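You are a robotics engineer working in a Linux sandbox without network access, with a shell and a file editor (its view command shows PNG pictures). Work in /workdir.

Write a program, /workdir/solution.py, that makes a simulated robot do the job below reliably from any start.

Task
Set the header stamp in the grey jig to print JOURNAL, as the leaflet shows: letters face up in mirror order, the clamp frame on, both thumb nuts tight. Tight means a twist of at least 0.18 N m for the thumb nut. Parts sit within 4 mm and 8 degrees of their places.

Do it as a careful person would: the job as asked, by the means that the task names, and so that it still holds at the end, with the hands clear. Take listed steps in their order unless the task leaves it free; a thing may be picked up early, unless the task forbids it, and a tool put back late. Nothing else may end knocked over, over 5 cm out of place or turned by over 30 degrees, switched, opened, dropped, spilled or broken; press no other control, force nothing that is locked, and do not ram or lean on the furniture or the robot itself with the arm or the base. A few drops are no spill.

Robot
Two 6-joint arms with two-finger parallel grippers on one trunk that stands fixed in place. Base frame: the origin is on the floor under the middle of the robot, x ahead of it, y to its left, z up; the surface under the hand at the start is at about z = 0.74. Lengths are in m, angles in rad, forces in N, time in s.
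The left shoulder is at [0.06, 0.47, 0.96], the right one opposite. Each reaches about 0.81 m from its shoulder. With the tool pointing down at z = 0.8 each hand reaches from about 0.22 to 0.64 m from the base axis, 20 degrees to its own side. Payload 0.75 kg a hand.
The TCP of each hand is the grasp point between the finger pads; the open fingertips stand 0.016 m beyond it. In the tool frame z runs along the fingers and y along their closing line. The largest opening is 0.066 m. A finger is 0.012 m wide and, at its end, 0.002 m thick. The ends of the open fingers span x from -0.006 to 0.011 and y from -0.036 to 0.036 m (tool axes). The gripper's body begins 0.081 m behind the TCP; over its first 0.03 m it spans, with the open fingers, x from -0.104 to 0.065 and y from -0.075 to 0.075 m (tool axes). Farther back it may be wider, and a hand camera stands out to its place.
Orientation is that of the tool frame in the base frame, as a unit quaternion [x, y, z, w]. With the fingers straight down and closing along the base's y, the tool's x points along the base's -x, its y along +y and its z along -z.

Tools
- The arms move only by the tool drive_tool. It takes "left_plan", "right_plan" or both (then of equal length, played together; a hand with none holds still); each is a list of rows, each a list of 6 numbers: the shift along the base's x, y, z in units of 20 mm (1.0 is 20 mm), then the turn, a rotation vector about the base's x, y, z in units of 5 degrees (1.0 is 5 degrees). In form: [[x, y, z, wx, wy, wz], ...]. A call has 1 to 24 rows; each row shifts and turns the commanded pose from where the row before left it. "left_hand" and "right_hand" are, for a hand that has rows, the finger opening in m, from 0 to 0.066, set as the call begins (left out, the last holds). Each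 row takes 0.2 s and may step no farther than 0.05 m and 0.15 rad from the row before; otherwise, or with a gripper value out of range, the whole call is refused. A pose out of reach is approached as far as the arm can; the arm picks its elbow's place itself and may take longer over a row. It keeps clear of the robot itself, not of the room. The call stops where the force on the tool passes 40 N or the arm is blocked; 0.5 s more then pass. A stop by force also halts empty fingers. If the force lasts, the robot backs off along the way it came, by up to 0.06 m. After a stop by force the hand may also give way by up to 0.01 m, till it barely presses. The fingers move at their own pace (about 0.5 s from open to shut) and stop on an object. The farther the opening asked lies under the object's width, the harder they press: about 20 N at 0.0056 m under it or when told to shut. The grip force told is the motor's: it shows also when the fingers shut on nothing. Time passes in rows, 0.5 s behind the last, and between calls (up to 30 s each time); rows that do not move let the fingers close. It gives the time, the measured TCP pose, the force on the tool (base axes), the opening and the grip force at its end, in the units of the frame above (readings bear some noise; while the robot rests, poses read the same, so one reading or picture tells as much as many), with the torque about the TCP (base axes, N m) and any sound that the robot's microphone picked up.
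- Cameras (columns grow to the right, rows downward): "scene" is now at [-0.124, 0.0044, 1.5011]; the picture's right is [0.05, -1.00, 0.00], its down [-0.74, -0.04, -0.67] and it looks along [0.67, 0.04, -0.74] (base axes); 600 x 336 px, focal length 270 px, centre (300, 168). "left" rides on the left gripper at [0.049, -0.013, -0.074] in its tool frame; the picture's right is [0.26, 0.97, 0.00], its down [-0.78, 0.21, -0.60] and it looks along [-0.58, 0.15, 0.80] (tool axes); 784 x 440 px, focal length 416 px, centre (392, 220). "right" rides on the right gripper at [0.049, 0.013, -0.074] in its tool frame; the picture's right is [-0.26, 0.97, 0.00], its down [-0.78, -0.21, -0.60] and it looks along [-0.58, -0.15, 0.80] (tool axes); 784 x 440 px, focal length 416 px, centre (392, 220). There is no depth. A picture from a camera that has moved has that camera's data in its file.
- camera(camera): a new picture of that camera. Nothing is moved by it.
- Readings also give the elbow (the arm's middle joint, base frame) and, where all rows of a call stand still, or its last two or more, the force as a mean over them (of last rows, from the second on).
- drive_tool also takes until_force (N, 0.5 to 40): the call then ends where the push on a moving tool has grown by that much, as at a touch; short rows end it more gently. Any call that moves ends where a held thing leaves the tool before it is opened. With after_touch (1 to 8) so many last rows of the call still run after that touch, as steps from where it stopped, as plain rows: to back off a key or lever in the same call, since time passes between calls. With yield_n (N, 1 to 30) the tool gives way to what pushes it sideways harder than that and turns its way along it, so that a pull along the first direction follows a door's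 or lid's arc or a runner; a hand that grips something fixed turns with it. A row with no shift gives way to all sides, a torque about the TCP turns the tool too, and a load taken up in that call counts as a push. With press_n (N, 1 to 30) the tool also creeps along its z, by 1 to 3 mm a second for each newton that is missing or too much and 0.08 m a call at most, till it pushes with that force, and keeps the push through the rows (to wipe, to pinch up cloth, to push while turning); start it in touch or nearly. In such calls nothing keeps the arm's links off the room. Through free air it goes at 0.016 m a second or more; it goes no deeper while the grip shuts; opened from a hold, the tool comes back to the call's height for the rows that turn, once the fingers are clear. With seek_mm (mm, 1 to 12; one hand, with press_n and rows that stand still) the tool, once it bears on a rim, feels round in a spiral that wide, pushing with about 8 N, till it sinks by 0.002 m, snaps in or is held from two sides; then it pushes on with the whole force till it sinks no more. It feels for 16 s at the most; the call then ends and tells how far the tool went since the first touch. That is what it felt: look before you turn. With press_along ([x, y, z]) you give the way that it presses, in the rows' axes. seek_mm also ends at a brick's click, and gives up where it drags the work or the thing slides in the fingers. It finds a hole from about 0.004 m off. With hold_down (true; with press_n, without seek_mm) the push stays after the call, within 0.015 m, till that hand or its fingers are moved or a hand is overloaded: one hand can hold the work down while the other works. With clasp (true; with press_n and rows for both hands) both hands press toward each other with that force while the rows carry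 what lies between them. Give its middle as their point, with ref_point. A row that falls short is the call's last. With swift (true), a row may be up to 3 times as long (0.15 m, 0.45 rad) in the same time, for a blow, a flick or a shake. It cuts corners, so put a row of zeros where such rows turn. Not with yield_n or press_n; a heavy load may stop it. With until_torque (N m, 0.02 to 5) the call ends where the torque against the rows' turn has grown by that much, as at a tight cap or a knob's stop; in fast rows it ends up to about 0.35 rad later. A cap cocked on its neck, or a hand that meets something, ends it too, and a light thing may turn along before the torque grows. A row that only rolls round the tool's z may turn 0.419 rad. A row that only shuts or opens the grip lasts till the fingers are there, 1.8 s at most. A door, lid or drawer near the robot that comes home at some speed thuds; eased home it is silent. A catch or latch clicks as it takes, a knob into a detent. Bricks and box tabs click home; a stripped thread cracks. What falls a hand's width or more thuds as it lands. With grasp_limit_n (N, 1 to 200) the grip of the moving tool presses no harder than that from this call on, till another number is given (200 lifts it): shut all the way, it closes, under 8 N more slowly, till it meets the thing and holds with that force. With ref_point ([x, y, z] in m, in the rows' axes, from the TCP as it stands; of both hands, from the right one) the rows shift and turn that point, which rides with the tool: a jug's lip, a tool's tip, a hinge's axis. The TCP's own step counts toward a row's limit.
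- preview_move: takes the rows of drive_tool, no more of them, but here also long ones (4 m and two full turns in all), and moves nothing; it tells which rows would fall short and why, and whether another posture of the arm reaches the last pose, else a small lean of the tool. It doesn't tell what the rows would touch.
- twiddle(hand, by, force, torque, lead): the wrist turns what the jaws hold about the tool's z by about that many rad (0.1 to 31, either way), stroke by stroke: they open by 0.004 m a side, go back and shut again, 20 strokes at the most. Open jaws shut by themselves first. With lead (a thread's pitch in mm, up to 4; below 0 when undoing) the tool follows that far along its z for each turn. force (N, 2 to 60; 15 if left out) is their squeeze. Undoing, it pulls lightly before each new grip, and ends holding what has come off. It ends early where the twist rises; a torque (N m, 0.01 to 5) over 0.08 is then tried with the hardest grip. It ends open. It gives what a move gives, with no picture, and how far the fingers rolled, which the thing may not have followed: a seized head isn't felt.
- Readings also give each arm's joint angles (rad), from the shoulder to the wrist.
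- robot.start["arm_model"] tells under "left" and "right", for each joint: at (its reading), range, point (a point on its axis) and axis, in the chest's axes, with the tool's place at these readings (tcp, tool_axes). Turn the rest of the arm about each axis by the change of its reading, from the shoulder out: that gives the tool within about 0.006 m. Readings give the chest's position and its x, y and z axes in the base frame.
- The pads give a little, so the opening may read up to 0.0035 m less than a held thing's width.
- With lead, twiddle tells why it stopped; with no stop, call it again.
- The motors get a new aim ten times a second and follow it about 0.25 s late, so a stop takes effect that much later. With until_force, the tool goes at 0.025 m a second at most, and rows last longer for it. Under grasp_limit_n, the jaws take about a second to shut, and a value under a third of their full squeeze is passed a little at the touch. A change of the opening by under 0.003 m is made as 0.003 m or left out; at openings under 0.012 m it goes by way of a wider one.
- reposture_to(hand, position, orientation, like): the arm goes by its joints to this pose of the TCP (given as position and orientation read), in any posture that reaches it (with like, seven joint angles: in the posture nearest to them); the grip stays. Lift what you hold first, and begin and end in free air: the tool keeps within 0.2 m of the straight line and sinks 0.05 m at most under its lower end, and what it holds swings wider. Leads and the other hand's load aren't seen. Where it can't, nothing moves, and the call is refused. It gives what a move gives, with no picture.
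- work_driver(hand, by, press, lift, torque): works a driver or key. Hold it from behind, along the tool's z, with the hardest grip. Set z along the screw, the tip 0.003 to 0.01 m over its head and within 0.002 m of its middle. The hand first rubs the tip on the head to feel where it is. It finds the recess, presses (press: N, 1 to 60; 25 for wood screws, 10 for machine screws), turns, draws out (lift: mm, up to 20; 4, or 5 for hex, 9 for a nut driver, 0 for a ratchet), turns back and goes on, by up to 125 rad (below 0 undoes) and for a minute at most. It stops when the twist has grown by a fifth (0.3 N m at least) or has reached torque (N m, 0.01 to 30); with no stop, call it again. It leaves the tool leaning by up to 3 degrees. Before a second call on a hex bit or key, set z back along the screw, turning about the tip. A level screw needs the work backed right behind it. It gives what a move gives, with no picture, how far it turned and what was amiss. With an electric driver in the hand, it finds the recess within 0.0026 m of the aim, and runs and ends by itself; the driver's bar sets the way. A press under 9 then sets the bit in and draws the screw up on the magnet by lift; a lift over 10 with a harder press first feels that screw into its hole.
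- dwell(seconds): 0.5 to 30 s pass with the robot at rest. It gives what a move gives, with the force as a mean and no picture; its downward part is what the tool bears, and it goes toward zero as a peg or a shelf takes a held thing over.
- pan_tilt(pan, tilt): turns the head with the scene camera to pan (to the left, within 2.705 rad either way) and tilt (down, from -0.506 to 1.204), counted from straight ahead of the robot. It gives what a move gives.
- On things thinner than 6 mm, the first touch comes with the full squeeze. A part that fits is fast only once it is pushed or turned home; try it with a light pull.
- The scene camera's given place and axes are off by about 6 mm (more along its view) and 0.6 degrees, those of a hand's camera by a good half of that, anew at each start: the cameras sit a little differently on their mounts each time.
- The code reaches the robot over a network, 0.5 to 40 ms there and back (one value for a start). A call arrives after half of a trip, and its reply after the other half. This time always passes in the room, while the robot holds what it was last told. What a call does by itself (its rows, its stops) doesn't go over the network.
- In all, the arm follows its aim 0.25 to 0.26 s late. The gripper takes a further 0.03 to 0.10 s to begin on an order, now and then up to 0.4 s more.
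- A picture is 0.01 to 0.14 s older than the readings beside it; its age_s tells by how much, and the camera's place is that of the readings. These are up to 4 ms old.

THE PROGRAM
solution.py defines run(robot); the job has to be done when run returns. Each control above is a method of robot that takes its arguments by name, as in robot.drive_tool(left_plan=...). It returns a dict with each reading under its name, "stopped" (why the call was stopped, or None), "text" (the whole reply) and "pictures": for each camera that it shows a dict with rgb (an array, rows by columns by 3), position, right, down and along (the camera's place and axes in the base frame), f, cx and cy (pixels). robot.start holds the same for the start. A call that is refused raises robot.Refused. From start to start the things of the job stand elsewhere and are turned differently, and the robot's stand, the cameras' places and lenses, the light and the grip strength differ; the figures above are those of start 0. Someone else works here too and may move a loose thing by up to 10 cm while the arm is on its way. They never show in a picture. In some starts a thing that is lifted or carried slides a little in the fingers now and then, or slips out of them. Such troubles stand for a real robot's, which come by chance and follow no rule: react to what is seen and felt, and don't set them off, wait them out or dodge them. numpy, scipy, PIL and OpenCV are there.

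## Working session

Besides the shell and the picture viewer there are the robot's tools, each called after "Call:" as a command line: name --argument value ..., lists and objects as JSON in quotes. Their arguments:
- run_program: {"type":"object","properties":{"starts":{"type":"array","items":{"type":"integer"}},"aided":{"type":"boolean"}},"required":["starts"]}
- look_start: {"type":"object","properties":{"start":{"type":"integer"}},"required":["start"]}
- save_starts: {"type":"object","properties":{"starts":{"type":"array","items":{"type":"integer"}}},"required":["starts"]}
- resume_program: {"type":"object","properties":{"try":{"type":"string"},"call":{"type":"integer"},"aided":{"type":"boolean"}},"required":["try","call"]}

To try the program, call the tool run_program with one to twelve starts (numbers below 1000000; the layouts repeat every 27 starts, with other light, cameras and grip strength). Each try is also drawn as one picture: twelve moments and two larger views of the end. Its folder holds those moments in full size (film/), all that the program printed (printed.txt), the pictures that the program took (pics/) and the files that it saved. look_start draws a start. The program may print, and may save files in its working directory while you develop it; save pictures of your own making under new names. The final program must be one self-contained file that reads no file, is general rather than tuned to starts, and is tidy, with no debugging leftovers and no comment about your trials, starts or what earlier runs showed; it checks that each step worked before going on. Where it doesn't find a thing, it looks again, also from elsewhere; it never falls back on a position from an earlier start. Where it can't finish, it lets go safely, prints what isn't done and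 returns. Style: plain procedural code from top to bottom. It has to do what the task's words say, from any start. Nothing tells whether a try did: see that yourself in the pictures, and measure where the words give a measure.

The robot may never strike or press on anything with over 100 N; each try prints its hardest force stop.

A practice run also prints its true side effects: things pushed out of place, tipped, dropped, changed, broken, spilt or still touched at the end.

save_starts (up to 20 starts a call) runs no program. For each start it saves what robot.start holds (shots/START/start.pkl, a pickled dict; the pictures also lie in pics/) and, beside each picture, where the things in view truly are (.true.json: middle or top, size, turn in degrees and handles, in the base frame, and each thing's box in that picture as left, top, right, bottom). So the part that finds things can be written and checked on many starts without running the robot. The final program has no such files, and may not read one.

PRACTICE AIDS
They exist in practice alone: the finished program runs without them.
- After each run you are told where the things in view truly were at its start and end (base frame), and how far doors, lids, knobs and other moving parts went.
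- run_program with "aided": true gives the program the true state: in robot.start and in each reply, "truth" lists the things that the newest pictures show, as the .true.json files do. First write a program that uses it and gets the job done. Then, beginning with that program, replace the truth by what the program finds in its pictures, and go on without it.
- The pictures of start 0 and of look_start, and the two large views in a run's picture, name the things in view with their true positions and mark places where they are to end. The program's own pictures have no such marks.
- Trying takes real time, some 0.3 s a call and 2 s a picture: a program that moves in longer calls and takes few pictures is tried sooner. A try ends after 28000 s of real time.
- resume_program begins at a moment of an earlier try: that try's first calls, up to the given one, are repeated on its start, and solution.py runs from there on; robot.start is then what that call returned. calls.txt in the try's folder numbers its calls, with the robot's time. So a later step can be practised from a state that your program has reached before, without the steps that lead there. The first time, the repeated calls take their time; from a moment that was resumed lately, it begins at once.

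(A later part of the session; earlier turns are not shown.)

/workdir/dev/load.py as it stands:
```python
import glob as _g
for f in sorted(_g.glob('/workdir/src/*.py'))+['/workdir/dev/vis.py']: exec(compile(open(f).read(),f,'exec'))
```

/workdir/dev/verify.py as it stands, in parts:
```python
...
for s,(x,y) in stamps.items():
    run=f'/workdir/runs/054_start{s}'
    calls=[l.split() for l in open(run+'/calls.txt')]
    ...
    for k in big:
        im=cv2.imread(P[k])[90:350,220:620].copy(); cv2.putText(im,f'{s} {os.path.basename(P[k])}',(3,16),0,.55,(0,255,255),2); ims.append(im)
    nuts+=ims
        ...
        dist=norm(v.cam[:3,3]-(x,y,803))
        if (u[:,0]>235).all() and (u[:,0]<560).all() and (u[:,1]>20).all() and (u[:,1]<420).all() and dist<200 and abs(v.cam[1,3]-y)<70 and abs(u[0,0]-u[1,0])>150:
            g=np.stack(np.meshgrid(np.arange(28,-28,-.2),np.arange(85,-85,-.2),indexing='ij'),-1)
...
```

View /workdir/v/b.png

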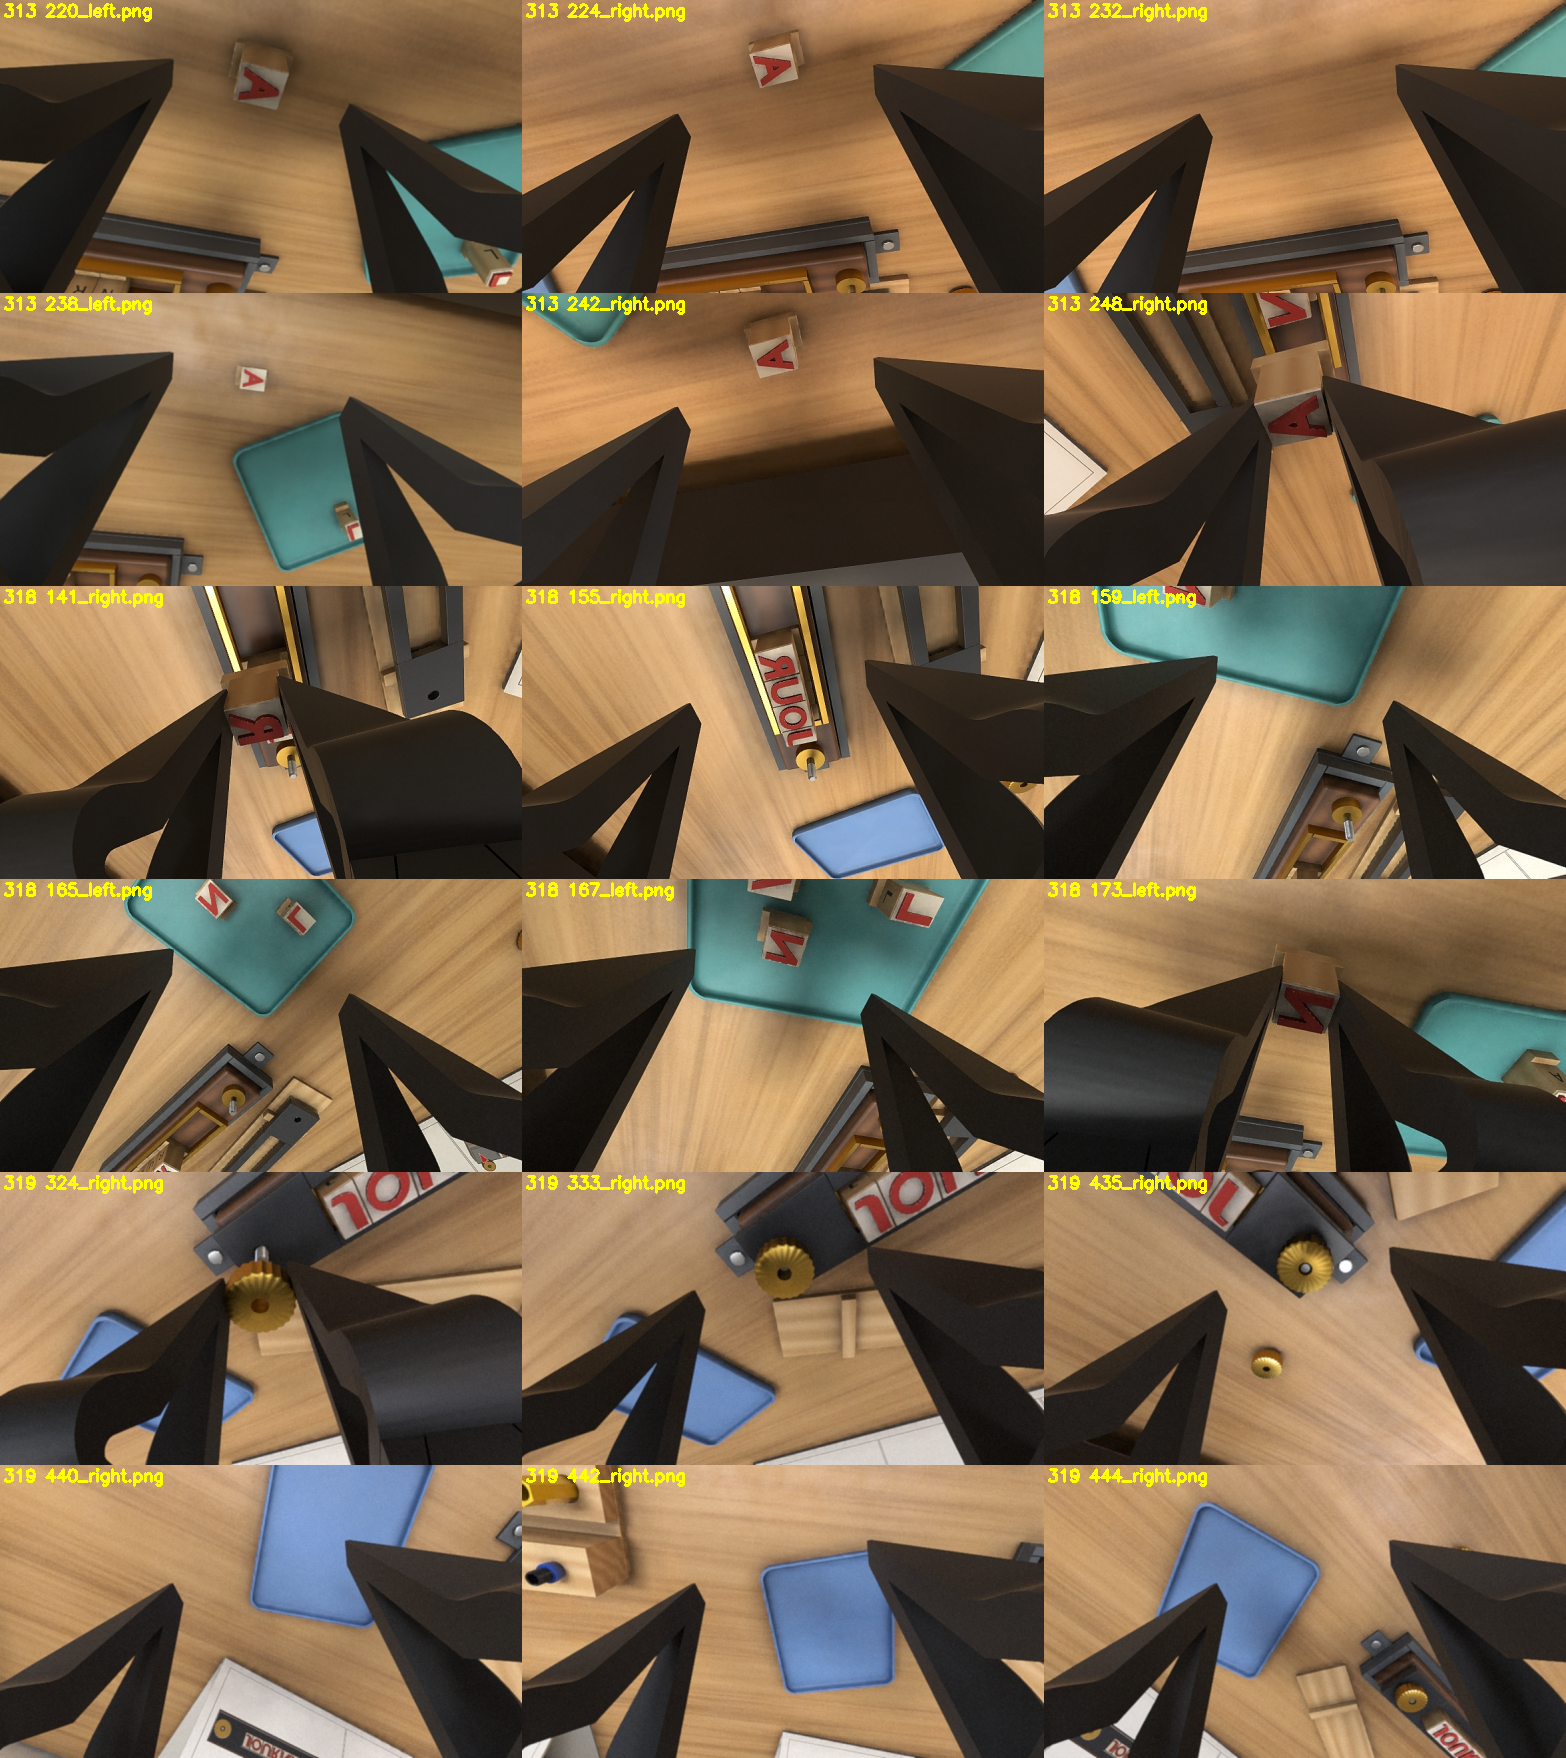

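View /workdir/v/a.png

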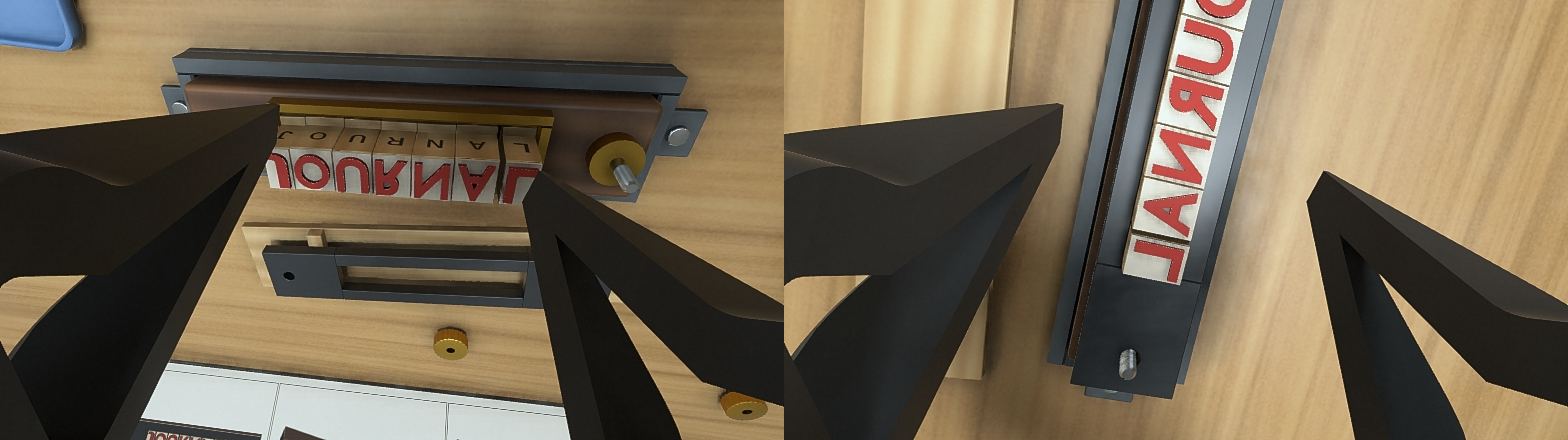

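Call:
run_program --starts '[321,322,323,324,325,326,327,328,329,330,331,333]' --aided false

```text
start 321: the program ran to its end; ended at 810 s after 478 calls; force stops 0; side effects: none; picture: runs/055_start321/film.png
truly, at the start (base frame, m): letter block middle [0.422, 0.208, 0.76], turned -72.0 degrees; letter block middle [0.545, -0.191, 0.76], turned -93.0 degrees; letter block middle [0.611, -0.194, 0.76], turned -93.0 degrees; letter block middle [0.543, -0.24, 0.76], turned -93.0 degrees; letter block middle [0.485, 0.228, 0.76], turned -72.0 degrees; letter block middle [0.406, 0.255, 0.76], turned -72.0 degrees; letter block middle [0.469, 0.276, 0.76], turned -72.0 degrees; clamp frame middle [0.57, 0.0, 0.758], turned -95.0 degrees; thumb nut middle [0.351, -0.04, 0.746], turned -127.0 degrees; thumb nut middle [0.464, -0.135, 0.746], turned -106.0 degrees; header stamp block middle [0.465, 0.02, 0.772], turned -90.0 degrees; frame rest middle [0.57, 0.0, 0.747], turned -95.0 degrees; teal type tray middle [0.446, 0.242, 0.745], turned -72.0 degrees; blue type tray middle [0.577, -0.217, 0.745], turned -93.0 degrees
truly, at the end (base frame, m): letter block middle [0.465, -0.015, 0.786], turned -90.0 degrees; letter block middle [0.465, 0.002, 0.786], turned -90.0 degrees; letter block middle [0.465, 0.018, 0.786], turned -90.0 degrees; letter block middle [0.464, 0.035, 0.786], turned -90.0 degrees; letter block middle [0.464, 0.052, 0.786], turned -90.0 degrees; letter block middle [0.464, 0.068, 0.786], turned -90.0 degrees; clamp frame middle [0.465, 0.02, 0.782], turned -90.0 degrees; thumb nut middle [0.465, 0.112, 0.792], turned -154.0 degrees; thumb nut middle [0.465, -0.072, 0.792], turned -25.0 degrees; fountain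 pen cap middle [0.428, -0.47, 0.777], turned -90.0 degrees; fountain pen cap middle [0.428, -0.515, 0.777], turned -90.0 degrees; nib section middle [0.485, -0.47, 0.784], turned 90.0 degrees; nib section middle [0.485, -0.515, 0.784], turned 90.0 degrees; fountain pen cap middle [0.428, -0.56, 0.777], turned -90.0 degrees; nib holder middle [0.455, -0.515, 0.767], turned -90.0 degrees; nib section middle [0.485, -0.56, 0.784], turned 90.0 degrees
JOURNAL is set, the frame is on and both nuts are tight.

start 322: the program ran to its end; ended at 839 s after 477 calls; force stops 0; side effects: none; picture: runs/055_start322/film.png
truly, at the start (base frame, m): letter block middle [0.374, 0.238, 0.76], turned -52.0 degrees; letter block middle [0.384, -0.224, 0.76], turned -97.0 degrees; letter block middle [0.449, -0.232, 0.76], turned -97.0 degrees; letter block middle [0.378, -0.273, 0.76], turned -97.0 degrees; letter block middle [0.426, 0.278, 0.76], turned -52.0 degrees; letter block middle [0.343, 0.277, 0.76], turned -52.0 degrees; letter block middle [0.395, 0.317, 0.76], turned -52.0 degrees; clamp frame middle [0.556, 0.015, 0.758], turned -89.0 degrees; thumb nut middle [0.717, 0.249, 0.746], turned -24.0 degrees; thumb nut middle [0.619, -0.268, 0.746], turned 136.0 degrees; header stamp block middle [0.465, 0.02, 0.772], turned -90.0 degrees; teal type tray middle [0.384, 0.277, 0.745], turned -52.0 degrees; frame rest middle [0.556, 0.015, 0.747], turned -89.0 degrees; blue type tray middle [0.414, -0.253, 0.745], turned -97.0 degrees; header stamp leaflet middle [0.731, -0.015, 0.873], turned -93.0 degrees
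truly, at the end (base frame, m): letter block middle [0.465, -0.015, 0.786], turned -90.0 degrees; letter block middle [0.465, 0.003, 0.786], turned -90.0 degrees; letter block middle [0.465, 0.019, 0.786], turned -90.0 degrees; letter block middle [0.465, 0.035, 0.786], turned -90.0 degrees; letter block middle [0.465, 0.053, 0.786], turned -90.0 degrees; letter block middle [0.465, 0.068, 0.786], turned -90.0 degrees; clamp frame middle [0.465, 0.02, 0.782], turned -90.0 degrees; thumb nut middle [0.465, 0.112, 0.792], turned -88.0 degrees; fountain pen cap middle [0.428, -0.47, 0.777], turned -90.0 degrees; fountain pen cap middle [0.428, -0.515, 0.777], turned -90.0 degrees; nib section middle [0.485, -0.47, 0.784], turned 90.0 degrees; teal type tray middle [0.384, 0.277, 0.745], turned -52.0 degrees; nib section middle [0.485, -0.515, 0.784], turned 90.0 degrees; fountain pen cap middle [0.428, -0.56, 0.777], turned -90.0 degrees; nib holder middle [0.455, -0.515, 0.767], turned -90.0 degrees; blue type tray middle [0.414, -0.253, 0.745], turned -97.0 degrees
JOURNAL is set, the frame is on and both nuts are tight.

start 323: the program ran to its end; ended at 743 s after 461 calls; force stops 0; side effects: none; picture: runs/055_start323/film.png
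truly, at the start (base frame, m): letter block middle [0.333, 0.047, 0.76], turned -86.0 degrees; letter block middle [0.401, -0.402, 0.76], turned -85.0 degrees; letter block middle [0.467, -0.396, 0.76], turned -85.0 degrees; letter block middle [0.405, -0.451, 0.76], turned -85.0 degrees; letter block middle [0.399, 0.052, 0.76], turned -86.0 degrees; letter block middle [0.33, 0.097, 0.76], turned -86.0 degrees; letter block middle [0.395, 0.102, 0.76], turned -86.0 degrees; clamp frame middle [0.567, -0.193, 0.758], turned -98.0 degrees; thumb nut middle [0.655, -0.29, 0.746], turned -133.0 degrees; thumb nut middle [0.579, -0.376, 0.746], turned 5.0 degrees; header stamp block middle [0.465, -0.18, 0.772], turned -90.0 degrees; teal type tray middle [0.364, 0.074, 0.745], turned -86.0 degrees; blue type tray middle [0.436, -0.424, 0.745], turned -85.0 degrees; frame rest middle [0.567, -0.193, 0.747], turned -98.0 degrees
truly, at the end (base frame, m): letter block middle [0.465, -0.231, 0.786], turned -90.0 degrees; letter block middle [0.465, -0.216, 0.786], turned -90.0 degrees; letter block middle [0.464, -0.199, 0.786], turned -90.0 degrees; letter block middle [0.465, -0.183, 0.786], turned -90.0 degrees; letter block middle [0.464, -0.166, 0.786], turned -90.0 degrees; letter block middle [0.464, -0.149, 0.786], turned -90.0 degrees; letter block middle [0.464, -0.133, 0.786], turned -90.0 degrees; clamp frame middle [0.464, -0.181, 0.782], turned 90.0 degrees; thumb nut middle [0.465, -0.088, 0.792], turned -160.0 degrees; thumb nut middle [0.465, -0.272, 0.792], turned 121.0 degrees; blue type tray middle [0.436, -0.424, 0.745], turned -85.0 degrees; header stamp block middle [0.465, -0.18, 0.772], turned -90.0 degrees; fountain pen cap middle [0.428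, -0.67, 0.777], turned -90.0 degrees; fountain pen cap middle [0.428, -0.715, 0.777], turned -90.0 degrees; teal type tray middle [0.365, 0.074, 0.745], turned -86.0 degrees; nib section middle [0.485, -0.715, 0.784], turned 90.0 degrees
JOURNAL is set, the frame is on and both nuts are tight.

start 324: the program ran to its end; ended at 989 s after 541 calls; force stops 0; side effects: none; picture: runs/055_start324/film.png
truly, at the start (base frame, m): letter block middle [0.38, 0.144, 0.76], turned -86.0 degrees; letter block middle [0.395, -0.24, 0.76], turned -95.0 degrees; letter block middle [0.461, -0.245, 0.76], turned -95.0 degrees; letter block middle [0.391, -0.29, 0.76], turned -95.0 degrees; letter block middle [0.446, 0.148, 0.76], turned -86.0 degrees; letter block middle [0.377, 0.194, 0.76], turned -86.0 degrees; letter block middle [0.443, 0.198, 0.76], turned -86.0 degrees; clamp frame middle [0.584, -0.006, 0.758], turned -90.0 degrees; thumb nut middle [0.606, 0.24, 0.746], turned 144.0 degrees; thumb nut middle [0.385, -0.163, 0.746], turned -84.0 degrees; teal type tray middle [0.412, 0.171, 0.745], turned -86.0 degrees; header stamp block middle [0.465, -0.03, 0.772], turned -90.0 degrees; blue type tray middle [0.426, -0.267, 0.745], turned -95.0 degrees; frame rest middle [0.584, -0.006, 0.747], turned -90.0 degrees
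truly, at the end (base frame, m): letter block middle [0.465, -0.08, 0.786], turned -90.0 degrees; letter block middle [0.465, -0.065, 0.786], turned -90.0 degrees; letter block middle [0.465, -0.048, 0.786], turned -90.0 degrees; letter block middle [0.465, -0.031, 0.786], turned -90.0 degrees; letter block middle [0.465, -0.015, 0.786], turned -90.0 degrees; letter block middle [0.465, 0.002, 0.786], turned -90.0 degrees; letter block middle [0.465, 0.019, 0.786], turned -90.0 degrees; clamp frame middle [0.465, -0.029, 0.782], turned -90.0 degrees; thumb nut middle [0.465, -0.122, 0.792], turned -77.0 degrees; thumb nut middle [0.465, 0.062, 0.792], turned -169.0 degrees; fountain pen cap middle [0.428, -0.52, 0.777], turned -90.0 degrees; nib section middle [0.485, -0.52, 0.784], turned 90.0 degrees; fountain pen cap middle [0.428, -0.565, 0.777], turned -90.0 degrees; blue type tray middle [0.426, -0.267, 0.745], turned -95.0 degrees; nib section middle [0.485, -0.565, 0.784], turned 90.0 degrees; nib holder middle [0.455, -0.565, 0.767], turned -90.0 degrees
JOURNAL is set, the frame is on and both nuts are tight.

start 325: the program ran to its end; ended at 897 s after 514 calls; force stops 0; side effects: none; picture: runs/055_start325/film.png
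truly, at the start (base frame, m): letter block middle [0.488, 0.257, 0.76], turned -97.0 degrees; letter block middle [0.375, -0.215, 0.76], turned -103.0 degrees; letter block middle [0.439, -0.23, 0.76], turned -103.0 degrees; letter block middle [0.363, -0.264, 0.76], turned -103.0 degrees; letter block middle [0.554, 0.248, 0.76], turned -97.0 degrees; letter block middle [0.495, 0.306, 0.76], turned -97.0 degrees; letter block middle [0.56, 0.298, 0.76], turned -97.0 degrees; clamp frame middle [0.551, 0.005, 0.758], turned -98.0 degrees; thumb nut middle [0.651, 0.177, 0.746], turned 109.0 degrees; thumb nut middle [0.638, -0.131, 0.746], turned 76.0 degrees; header stamp block middle [0.465, 0.02, 0.772], turned -90.0 degrees; teal type tray middle [0.524, 0.277, 0.745], turned -97.0 degrees; blue type tray middle [0.401, -0.247, 0.745], turned -103.0 degrees; frame rest middle [0.551, 0.005, 0.747], turned -98.0 degrees
truly, at the end (base frame, m): letter block middle [0.465, -0.03, 0.786], turned -90.0 degrees; letter block middle [0.465, -0.015, 0.786], turned -90.0 degrees; letter block middle [0.465, 0.002, 0.786], turned -90.0 degrees; letter block middle [0.465, 0.019, 0.786], turned -89.0 degrees; letter block middle [0.465, 0.035, 0.786], turned -90.0 degrees; letter block middle [0.465, 0.053, 0.786], turned -90.0 degrees; letter block middle [0.465, 0.069, 0.786], turned -90.0 degrees; clamp frame middle [0.465, 0.02, 0.782], turned -90.0 degrees; thumb nut middle [0.465, -0.072, 0.792], turned 126.0 degrees; thumb nut middle [0.465, 0.112, 0.792], turned -142.0 degrees; fountain pen cap middle [0.428, -0.47, 0.777], turned -90.0 degrees; fountain pen cap middle [0.428, -0.515, 0.777], turned -90.0 degrees; nib section middle [0.485, -0.47, 0.784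], turned 90.0 degrees; nib section middle [0.485, -0.515, 0.784], turned 90.0 degrees; fountain pen cap middle [0.428, -0.56, 0.777], turned -90.0 degrees; nib holder middle [0.455, -0.515, 0.767], turned -90.0 degrees
JOURNAL is set, the frame is on and both nuts are tight.

start 326: the program ran to its end; ended at 1005 s after 594 calls; force stops 0; side effects: none; picture: runs/055_start326/film.png
truly, at the start (base frame, m): letter block middle [0.516, 0.21, 0.76], turned -71.0 degrees; letter block middle [0.517, -0.272, 0.76], turned -105.0 degrees; letter block middle [0.58, -0.288, 0.76], turned -105.0 degrees; letter block middle [0.504, -0.32, 0.76], turned -105.0 degrees; letter block middle [0.578, 0.232, 0.76], turned -71.0 degrees; letter block middle [0.499, 0.257, 0.76], turned -71.0 degrees; letter block middle [0.562, 0.279, 0.76], turned -71.0 degrees; clamp frame middle [0.615, -0.02, 0.758], turned -79.0 degrees; thumb nut middle [0.662, 0.248, 0.746], turned -87.0 degrees; thumb nut middle [0.435, -0.07, 0.746], turned -176.0 degrees; header stamp block middle [0.515, -0.03, 0.772], turned -90.0 degrees; teal type tray middle [0.539, 0.245, 0.745], turned -71.0 degrees; frame rest middle [0.615, -0.02, 0.747], turned -79.0 degrees; blue type tray middle [0.542, -0.304, 0.745], turned -105.0 degrees
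truly, at the end (base frame, m): letter block middle [0.515, -0.08, 0.786], turned -90.0 degrees; letter block middle [0.515, -0.065, 0.786], turned -90.0 degrees; letter block middle [0.515, -0.048, 0.786], turned -90.0 degrees; letter block middle [0.515, -0.032, 0.786], turned -90.0 degrees; letter block middle [0.515, -0.015, 0.786], turned -90.0 degrees; letter block middle [0.515, 0.002, 0.786], turned -90.0 degrees; letter block middle [0.515, 0.018, 0.786], turned -90.0 degrees; clamp frame middle [0.515, -0.031, 0.782], turned -90.0 degrees; thumb nut middle [0.515, -0.122, 0.792], turned 166.0 degrees; thumb nut middle [0.515, 0.062, 0.792], turned 155.0 degrees; fountain pen cap middle [0.478, -0.52, 0.777], turned -90.0 degrees; fountain pen cap middle [0.478, -0.565, 0.777], turned -90.0 degrees; nib section middle [0.535, -0.52, 0.784], turned 90.0 degrees; nib section middle [0.535, -0.565, 0.784], turned 90.0 degrees; blue type tray middle [0.542, -0.304, 0.745], turned -105.0 degrees; nib holder middle [0.505, -0.565, 0.767], turned -90.0 degrees
JOURNAL is set, the frame is on and both nuts are tight.

start 327: the program ran to its end; ended at 878 s after 510 calls; force stops 0; side effects: none; picture: runs/055_start327/film.png
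truly, at the start (base frame, m): letter block middle [0.314, 0.302, 0.76], turned -105.0 degrees; letter block middle [0.488, -0.124, 0.76], turned -85.0 degrees; letter block middle [0.554, -0.118, 0.76], turned -85.0 degrees; letter block middle [0.492, -0.174, 0.76], turned -85.0 degrees; letter block middle [0.378, 0.285, 0.76], turned -105.0 degrees; letter block middle [0.326, 0.35, 0.76], turned -105.0 degrees; letter block middle [0.39, 0.334, 0.76], turned -105.0 degrees; clamp frame middle [0.555, 0.076, 0.758], turned -94.0 degrees; thumb nut middle [0.629, 0.072, 0.746], turned -112.0 degrees; thumb nut middle [0.366, 0.013, 0.746], turned 40.0 degrees; teal type tray middle [0.352, 0.318, 0.745], turned -105.0 degrees; header stamp block middle [0.465, 0.07, 0.772], turned -90.0 degrees; frame rest middle [0.555, 0.076, 0.747], turned -94.0 degrees; blue type tray middle [0.523, -0.146, 0.745], turned -85.0 degrees
truly, at the end (base frame, m): letter block middle [0.465, 0.035, 0.786], turned -90.0 degrees; letter block middle [0.464, 0.053, 0.786], turned -90.0 degrees; letter block middle [0.464, 0.069, 0.786], turned -90.0 degrees; letter block middle [0.464, 0.086, 0.786], turned -90.0 degrees; letter block middle [0.464, 0.103, 0.786], turned -90.0 degrees; letter block middle [0.464, 0.119, 0.786], turned -90.0 degrees; clamp frame middle [0.465, 0.07, 0.782], turned -90.0 degrees; thumb nut middle [0.465, 0.162, 0.792], turned 177.0 degrees; fountain pen cap middle [0.428, -0.42, 0.777], turned -90.0 degrees; fountain pen cap middle [0.428, -0.465, 0.777], turned -90.0 degrees; teal type tray middle [0.352, 0.318, 0.745], turned -105.0 degrees; nib section middle [0.485, -0.42, 0.784], turned 90.0 degrees; fountain pen cap middle [0.428, -0.51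, 0.777], turned -90.0 degrees; nib section middle [0.485, -0.465, 0.784], turned 90.0 degrees; nib holder middle [0.455, -0.465, 0.767], turned -90.0 degrees; nib section middle [0.485, -0.51, 0.784], turned 90.0 degrees
JOURNAL is set, the frame is on and both nuts are tight.

start 328: the program ran to its end; ended at 814 s after 485 calls; force stops 0; side effects: none; picture: runs/055_start328/film.png
truly, at the start (base frame, m): letter block middle [0.375, 0.237, 0.76], turned -104.0 degrees; letter block middle [0.401, -0.205, 0.76], turned -75.0 degrees; letter block middle [0.464, -0.187, 0.76], turned -75.0 degrees; letter block middle [0.414, -0.253, 0.76], turned -75.0 degrees; letter block middle [0.439, 0.221, 0.76], turned -104.0 degrees; letter block middle [0.387, 0.285, 0.76], turned -104.0 degrees; letter block middle [0.451, 0.27, 0.76], turned -104.0 degrees; clamp frame middle [0.57, 0.02, 0.758], turned -90.0 degrees; thumb nut middle [0.386, 0.069, 0.746], turned -141.0 degrees; thumb nut middle [0.67, -0.172, 0.746], turned 131.0 degrees; teal type tray middle [0.413, 0.253, 0.745], turned -104.0 degrees; header stamp block middle [0.465, 0.02, 0.772], turned -90.0 degrees; blue type tray middle [0.439, -0.22, 0.745], turned -75.0 degrees; header stamp leaflet middle [0.766, 0.142, 0.873], turned -77.0 degrees; frame rest middle [0.57, 0.02, 0.747], turned -90.0 degrees
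truly, at the end (base frame, m): letter block middle [0.465, -0.015, 0.786], turned -91.0 degrees; letter block middle [0.465, 0.002, 0.786], turned -91.0 degrees; letter block middle [0.465, 0.018, 0.786], turned -91.0 degrees; letter block middle [0.465, 0.035, 0.786], turned -91.0 degrees; letter block middle [0.465, 0.052, 0.786], turned -90.0 degrees; letter block middle [0.465, 0.07, 0.786], turned -91.0 degrees; clamp frame middle [0.465, 0.021, 0.782], turned -90.0 degrees; thumb nut middle [0.465, -0.072, 0.792], turned -157.0 degrees; thumb nut middle [0.465, 0.112, 0.792], turned -84.0 degrees; fountain pen cap middle [0.428, -0.47, 0.777], turned -90.0 degrees; fountain pen cap middle [0.428, -0.515, 0.777], turned -90.0 degrees; nib section middle [0.485, -0.47, 0.784], turned 90.0 degrees; nib section middle [0.485, -0.515, 0.784], turned 90.0 degrees; fountain pen cap middle [0.428, -0.56, 0.777], turned -90.0 degrees; nib holder middle [0.455, -0.515, 0.767], turned -90.0 degrees; teal type tray middle [0.413, 0.253, 0.745], turned -104.0 degrees
JOURNAL is set, the frame is on and both nuts are tight.

start 329: the program ran to its end; ended at 829 s after 492 calls; force stops 0; side effects: none; picture: runs/055_start329/film.png
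truly, at the start (base frame, m): letter block middle [0.349, 0.315, 0.76], turned -70.0 degrees; letter block middle [0.458, -0.13, 0.76], turned -94.0 degrees; letter block middle [0.524, -0.135, 0.76], turned -94.0 degrees; letter block middle [0.454, -0.18, 0.76], turned -94.0 degrees; letter block middle [0.411, 0.337, 0.76], turned -70.0 degrees; letter block middle [0.332, 0.362, 0.76], turned -70.0 degrees; letter block middle [0.394, 0.384, 0.76], turned -70.0 degrees; clamp frame middle [0.555, 0.113, 0.758], turned -91.0 degrees; thumb nut middle [0.374, 0.092, 0.746], turned 177.0 degrees; thumb nut middle [0.618, -0.062, 0.746], turned -117.0 degrees; header stamp block middle [0.465, 0.12, 0.772], turned -90.0 degrees; teal type tray middle [0.372, 0.349, 0.745], turned -70.0 degrees; blue type tray middle [0.489, -0.158, 0.745], turned -94.0 degrees; frame rest middle [0.555, 0.113, 0.747], turned -91.0 degrees
truly, at the end (base frame, m): letter block middle [0.464, 0.07, 0.786], turned -90.0 degrees; letter block middle [0.464, 0.085, 0.786], turned -90.0 degrees; letter block middle [0.464, 0.103, 0.786], turned -90.0 degrees; letter block middle [0.464, 0.119, 0.786], turned -90.0 degrees; letter block middle [0.464, 0.136, 0.786], turned -90.0 degrees; letter block middle [0.464, 0.153, 0.786], turned -90.0 degrees; letter block middle [0.464, 0.169, 0.786], turned -90.0 degrees; clamp frame middle [0.464, 0.12, 0.782], turned 90.0 degrees; thumb nut middle [0.464, 0.028, 0.792], turned 68.0 degrees; thumb nut middle [0.464, 0.212, 0.792], turned 31.0 degrees; fountain pen cap middle [0.428, -0.415, 0.777], turned -90.0 degrees; fountain pen cap middle [0.428, -0.37, 0.777], turned -90.0 degrees; teal type tray middle [0.372, 0.349, 0.745], turned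 -70.0 degrees; fountain pen cap middle [0.428, -0.46, 0.777], turned -90.0 degrees; nib section middle [0.485, -0.415, 0.784], turned 90.0 degrees; nib section middle [0.485, -0.37, 0.784], turned 90.0 degrees
JOURNAL is set, the frame is on and both nuts are tight.

start 330: the program ran to its end; ended at 758 s after 456 calls; force stops 0; side effects: none; picture: runs/055_start330/film.png
truly, at the start (base frame, m): letter block middle [0.447, 0.274, 0.76], turned -94.0 degrees; letter block middle [0.466, -0.181, 0.76], turned -83.0 degrees; letter block middle [0.532, -0.173, 0.76], turned -83.0 degrees; letter block middle [0.472, -0.231, 0.76], turned -83.0 degrees; letter block middle [0.513, 0.27, 0.76], turned -94.0 degrees; letter block middle [0.45, 0.324, 0.76], turned -94.0 degrees; letter block middle [0.516, 0.32, 0.76], turned -94.0 degrees; clamp frame middle [0.544, 0.041, 0.758], turned -89.0 degrees; thumb nut middle [0.65, 0.261, 0.746], turned 170.0 degrees; header stamp block middle [0.465, 0.02, 0.772], turned -90.0 degrees; frame rest middle [0.544, 0.041, 0.747], turned -89.0 degrees; blue type tray middle [0.502, -0.202, 0.745], turned -83.0 degrees; teal type tray middle [0.481, 0.297, 0.745], turned -94.0 degrees
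truly, at the end (base frame, m): letter block middle [0.464, -0.015, 0.786], turned -90.0 degrees; letter block middle [0.464, 0.002, 0.786], turned -90.0 degrees; letter block middle [0.464, 0.018, 0.786], turned -90.0 degrees; letter block middle [0.464, 0.035, 0.786], turned -90.0 degrees; letter block middle [0.464, 0.052, 0.786], turned -90.0 degrees; letter block middle [0.465, 0.068, 0.786], turned -90.0 degrees; clamp frame middle [0.465, 0.02, 0.782], turned -90.0 degrees; thumb nut middle [0.465, 0.113, 0.792], turned -5.0 degrees; fountain pen cap middle [0.428, -0.47, 0.777], turned -90.0 degrees; fountain pen cap middle [0.428, -0.515, 0.777], turned -90.0 degrees; nib section middle [0.485, -0.47, 0.784], turned 90.0 degrees; fountain pen cap middle [0.428, -0.56, 0.777], turned -90.0 degrees; nib section middle [0.485, -0.515, 0.784], turned 90.0 degrees; nib holder middle [0.455, -0.515, 0.767], turned -90.0 degrees; nib section middle [0.485, -0.56, 0.784], turned 90.0 degrees; teal type tray middle [0.481, 0.297, 0.745], turned -94.0 degrees
JOURNAL is set, the frame is on and both nuts are tight.

start 331: the program ran to its end; ended at 932 s after 530 calls; force stops 0; side effects: none; picture: runs/055_start331/film.png
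truly, at the start (base frame, m): letter block middle [0.338, 0.256, 0.76], turned -104.0 degrees; letter block middle [0.369, -0.183, 0.76], turned -91.0 degrees; letter block middle [0.435, -0.184, 0.76], turned -91.0 degrees; letter block middle [0.368, -0.233, 0.76], turned -91.0 degrees; letter block middle [0.402, 0.24, 0.76], turned -104.0 degrees; letter block middle [0.351, 0.305, 0.76], turned -104.0 degrees; letter block middle [0.415, 0.288, 0.76], turned -104.0 degrees; clamp frame middle [0.565, -0.005, 0.758], turned -90.0 degrees; thumb nut middle [0.61, 0.214, 0.746], turned -172.0 degrees; thumb nut middle [0.549, -0.287, 0.746], turned -35.0 degrees; teal type tray middle [0.376, 0.272, 0.745], turned -104.0 degrees; header stamp block middle [0.465, 0.02, 0.772], turned -90.0 degrees; blue type tray middle [0.402, -0.208, 0.745], turned -91.0 degrees; frame rest middle [0.565, -0.005, 0.747], turned -90.0 degrees
truly, at the end (base frame, m): letter block middle [0.465, -0.015, 0.786], turned -90.0 degrees; letter block middle [0.465, 0.002, 0.786], turned -90.0 degrees; letter block middle [0.465, 0.019, 0.786], turned -90.0 degrees; letter block middle [0.465, 0.035, 0.786], turned -91.0 degrees; letter block middle [0.465, 0.052, 0.786], turned -91.0 degrees; letter block middle [0.465, 0.069, 0.786], turned -90.0 degrees; clamp frame middle [0.465, 0.02, 0.782], turned -90.0 degrees; thumb nut middle [0.465, -0.072, 0.792], turned 72.0 degrees; thumb nut middle [0.465, 0.112, 0.792], turned 143.0 degrees; fountain pen cap middle [0.428, -0.47, 0.777], turned -90.0 degrees; fountain pen cap middle [0.428, -0.515, 0.777], turned -90.0 degrees; nib section middle [0.485, -0.47, 0.784], turned 90.0 degrees; teal type tray middle [0.377, 0.272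, 0.745], turned -104.0 degrees; nib section middle [0.485, -0.515, 0.784], turned 90.0 degrees; fountain pen cap middle [0.428, -0.56, 0.777], turned -90.0 degrees; nib holder middle [0.455, -0.515, 0.767], turned -90.0 degrees
JOURNAL is set, the frame is on and both nuts are tight.

start 333: the program ran to its end; ended at 847 s after 499 calls; force stops 0; side effects: none; picture: runs/055_start333/film.png
truly, at the start (base frame, m): letter block middle [0.493, 0.182, 0.76], turned -80.0 degrees; letter block middle [0.466, -0.248, 0.76], turned -87.0 degrees; letter block middle [0.532, -0.245, 0.76], turned -87.0 degrees; letter block middle [0.469, -0.298, 0.76], turned -87.0 degrees; letter block middle [0.558, 0.193, 0.76], turned -80.0 degrees; letter block middle [0.484, 0.231, 0.76], turned -80.0 degrees; letter block middle [0.549, 0.243, 0.76], turned -80.0 degrees; clamp frame middle [0.61, -0.024, 0.758], turned -83.0 degrees; thumb nut middle [0.647, 0.207, 0.746], turned -46.0 degrees; thumb nut middle [0.697, -0.153, 0.746], turned -58.0 degrees; teal type tray middle [0.521, 0.212, 0.745], turned -80.0 degrees; header stamp block middle [0.515, -0.03, 0.772], turned -90.0 degrees; blue type tray middle [0.501, -0.271, 0.745], turned -87.0 degrees
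truly, at the end (base frame, m): letter block middle [0.515, -0.065, 0.786], turned -90.0 degrees; letter block middle [0.515, -0.048, 0.786], turned -90.0 degrees; letter block middle [0.515, -0.032, 0.786], turned -90.0 degrees; letter block middle [0.515, -0.015, 0.786], turned -90.0 degrees; letter block middle [0.515, 0.003, 0.786], turned -90.0 degrees; letter block middle [0.515, 0.019, 0.786], turned -90.0 degrees; clamp frame middle [0.516, -0.029, 0.782], turned -90.0 degrees; thumb nut middle [0.515, -0.122, 0.792], turned 67.0 degrees; thumb nut middle [0.515, 0.062, 0.792], turned -68.0 degrees; fountain pen cap middle [0.478, -0.52, 0.777], turned -90.0 degrees; fountain pen cap middle [0.478, -0.565, 0.777], turned -90.0 degrees; nib section middle [0.535, -0.52, 0.784], turned 90.0 degrees; blue type tray middle [0.501, -0.271, 0.745], turned -87.0 degrees; nib section middle [0.535, -0.565, 0.784], turned 90.0 degrees; fountain pen cap middle [0.478, -0.61, 0.777], turned -90.0 degrees; nib holder middle [0.505, -0.565, 0.767], turned -90.0 degrees
JOURNAL is set, the frame is on and both nuts are tight.
```

```bash
cd /workdir && sed -i 's/^stamps=.*/stamps={321:(465,20),322:(465,20),323:(465,-180),324:(465,-30),325:(465,20),326:(515,-30),327:(465,70),328:(465,20),329:(465,120),330:(465,20),331:(465,20),333:(515,-30)}/; s/054_start/055_start/; s/\[90:350,220:620\]/[40:300,200:600]/; s/>235).all() and (u\[:,0\]<560)/>215).all() and (u[:,0]<580)/' dev/verify.py && python3 dev/verify.py; for s in 321 322 323 324 325 326 327 328 329 330 331 333; do echo "$s: surveys $(grep pan_tilt runs/055_start$s/calls.txt | awk '{printf "%s(%ss) ", $1, $2}') | scene pics $(ls runs/055_start$s/pics | grep 'scene.png' | tr '\n' ' ')"; done; cmp solution.py runs/055_start333/solution.py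 && cmp solution.py runs/054_start309/solution.py && echo same file
```

```text
321: surveys 3(8.1s) 35(78.4s) 40(96.4s) 214(394.0s)  | scene pics 000_scene.png 005_scene.png 047_scene.png 054_scene.png 251_scene.png 
322: surveys 3(7.8s) 35(79.1s) 40(97.2s)  | scene pics 000_scene.png 005_scene.png 047_scene.png 054_scene.png 
323: surveys 3(8.2s) 35(78.4s) 40(95.3s)  | scene pics 000_scene.png 005_scene.png 046_scene.png 052_scene.png 
324: surveys 3(7.5s) 35(79.2s) 40(96.6s) 242(455.9s) 257(523.6s)  | scene pics 000_scene.png 005_scene.png 048_scene.png 055_scene.png 282_scene.png 299_scene.png 
325: surveys 3(7.7s) 35(79.1s) 40(96.8s) 218(405.0s) 239(454.0s)  | scene pics 000_scene.png 005_scene.png 047_scene.png 054_scene.png 254_scene.png 277_scene.png 
326: surveys 3(7.6s) 35(80.6s) 40(98.4s)  | scene pics 000_scene.png 005_scene.png 047_scene.png 054_scene.png 
327: surveys 3(8.0s) 35(79.5s) 40(96.4s)  | scene pics 000_scene.png 005_scene.png 047_scene.png 054_scene.png 
328: surveys 3(7.6s) 35(79.1s) 40(96.1s)  | scene pics 000_scene.png 005_scene.png 047_scene.png 054_scene.png 
329: surveys 3(7.9s) 35(79.0s) 40(95.0s)  | scene pics 000_scene.png 005_scene.png 046_scene.png 053_scene.png 
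330: surveys 3(7.7s) 35(80.1s) 40(97.1s)  | scene pics 000_scene.png 005_scene.png 047_scene.png 054_scene.png 
331: surveys 3(8.0s) 35(81.5s) 40(99.5s)  | scene pics 000_scene.png 005_scene.png 046_scene.png 053_scene.png 
333: surveys 3(8.0s) 35(81.1s) 40(98.2s)  | scene pics 000_scene.png 005_scene.png 047_scene.png 054_scene.png 
same file
```

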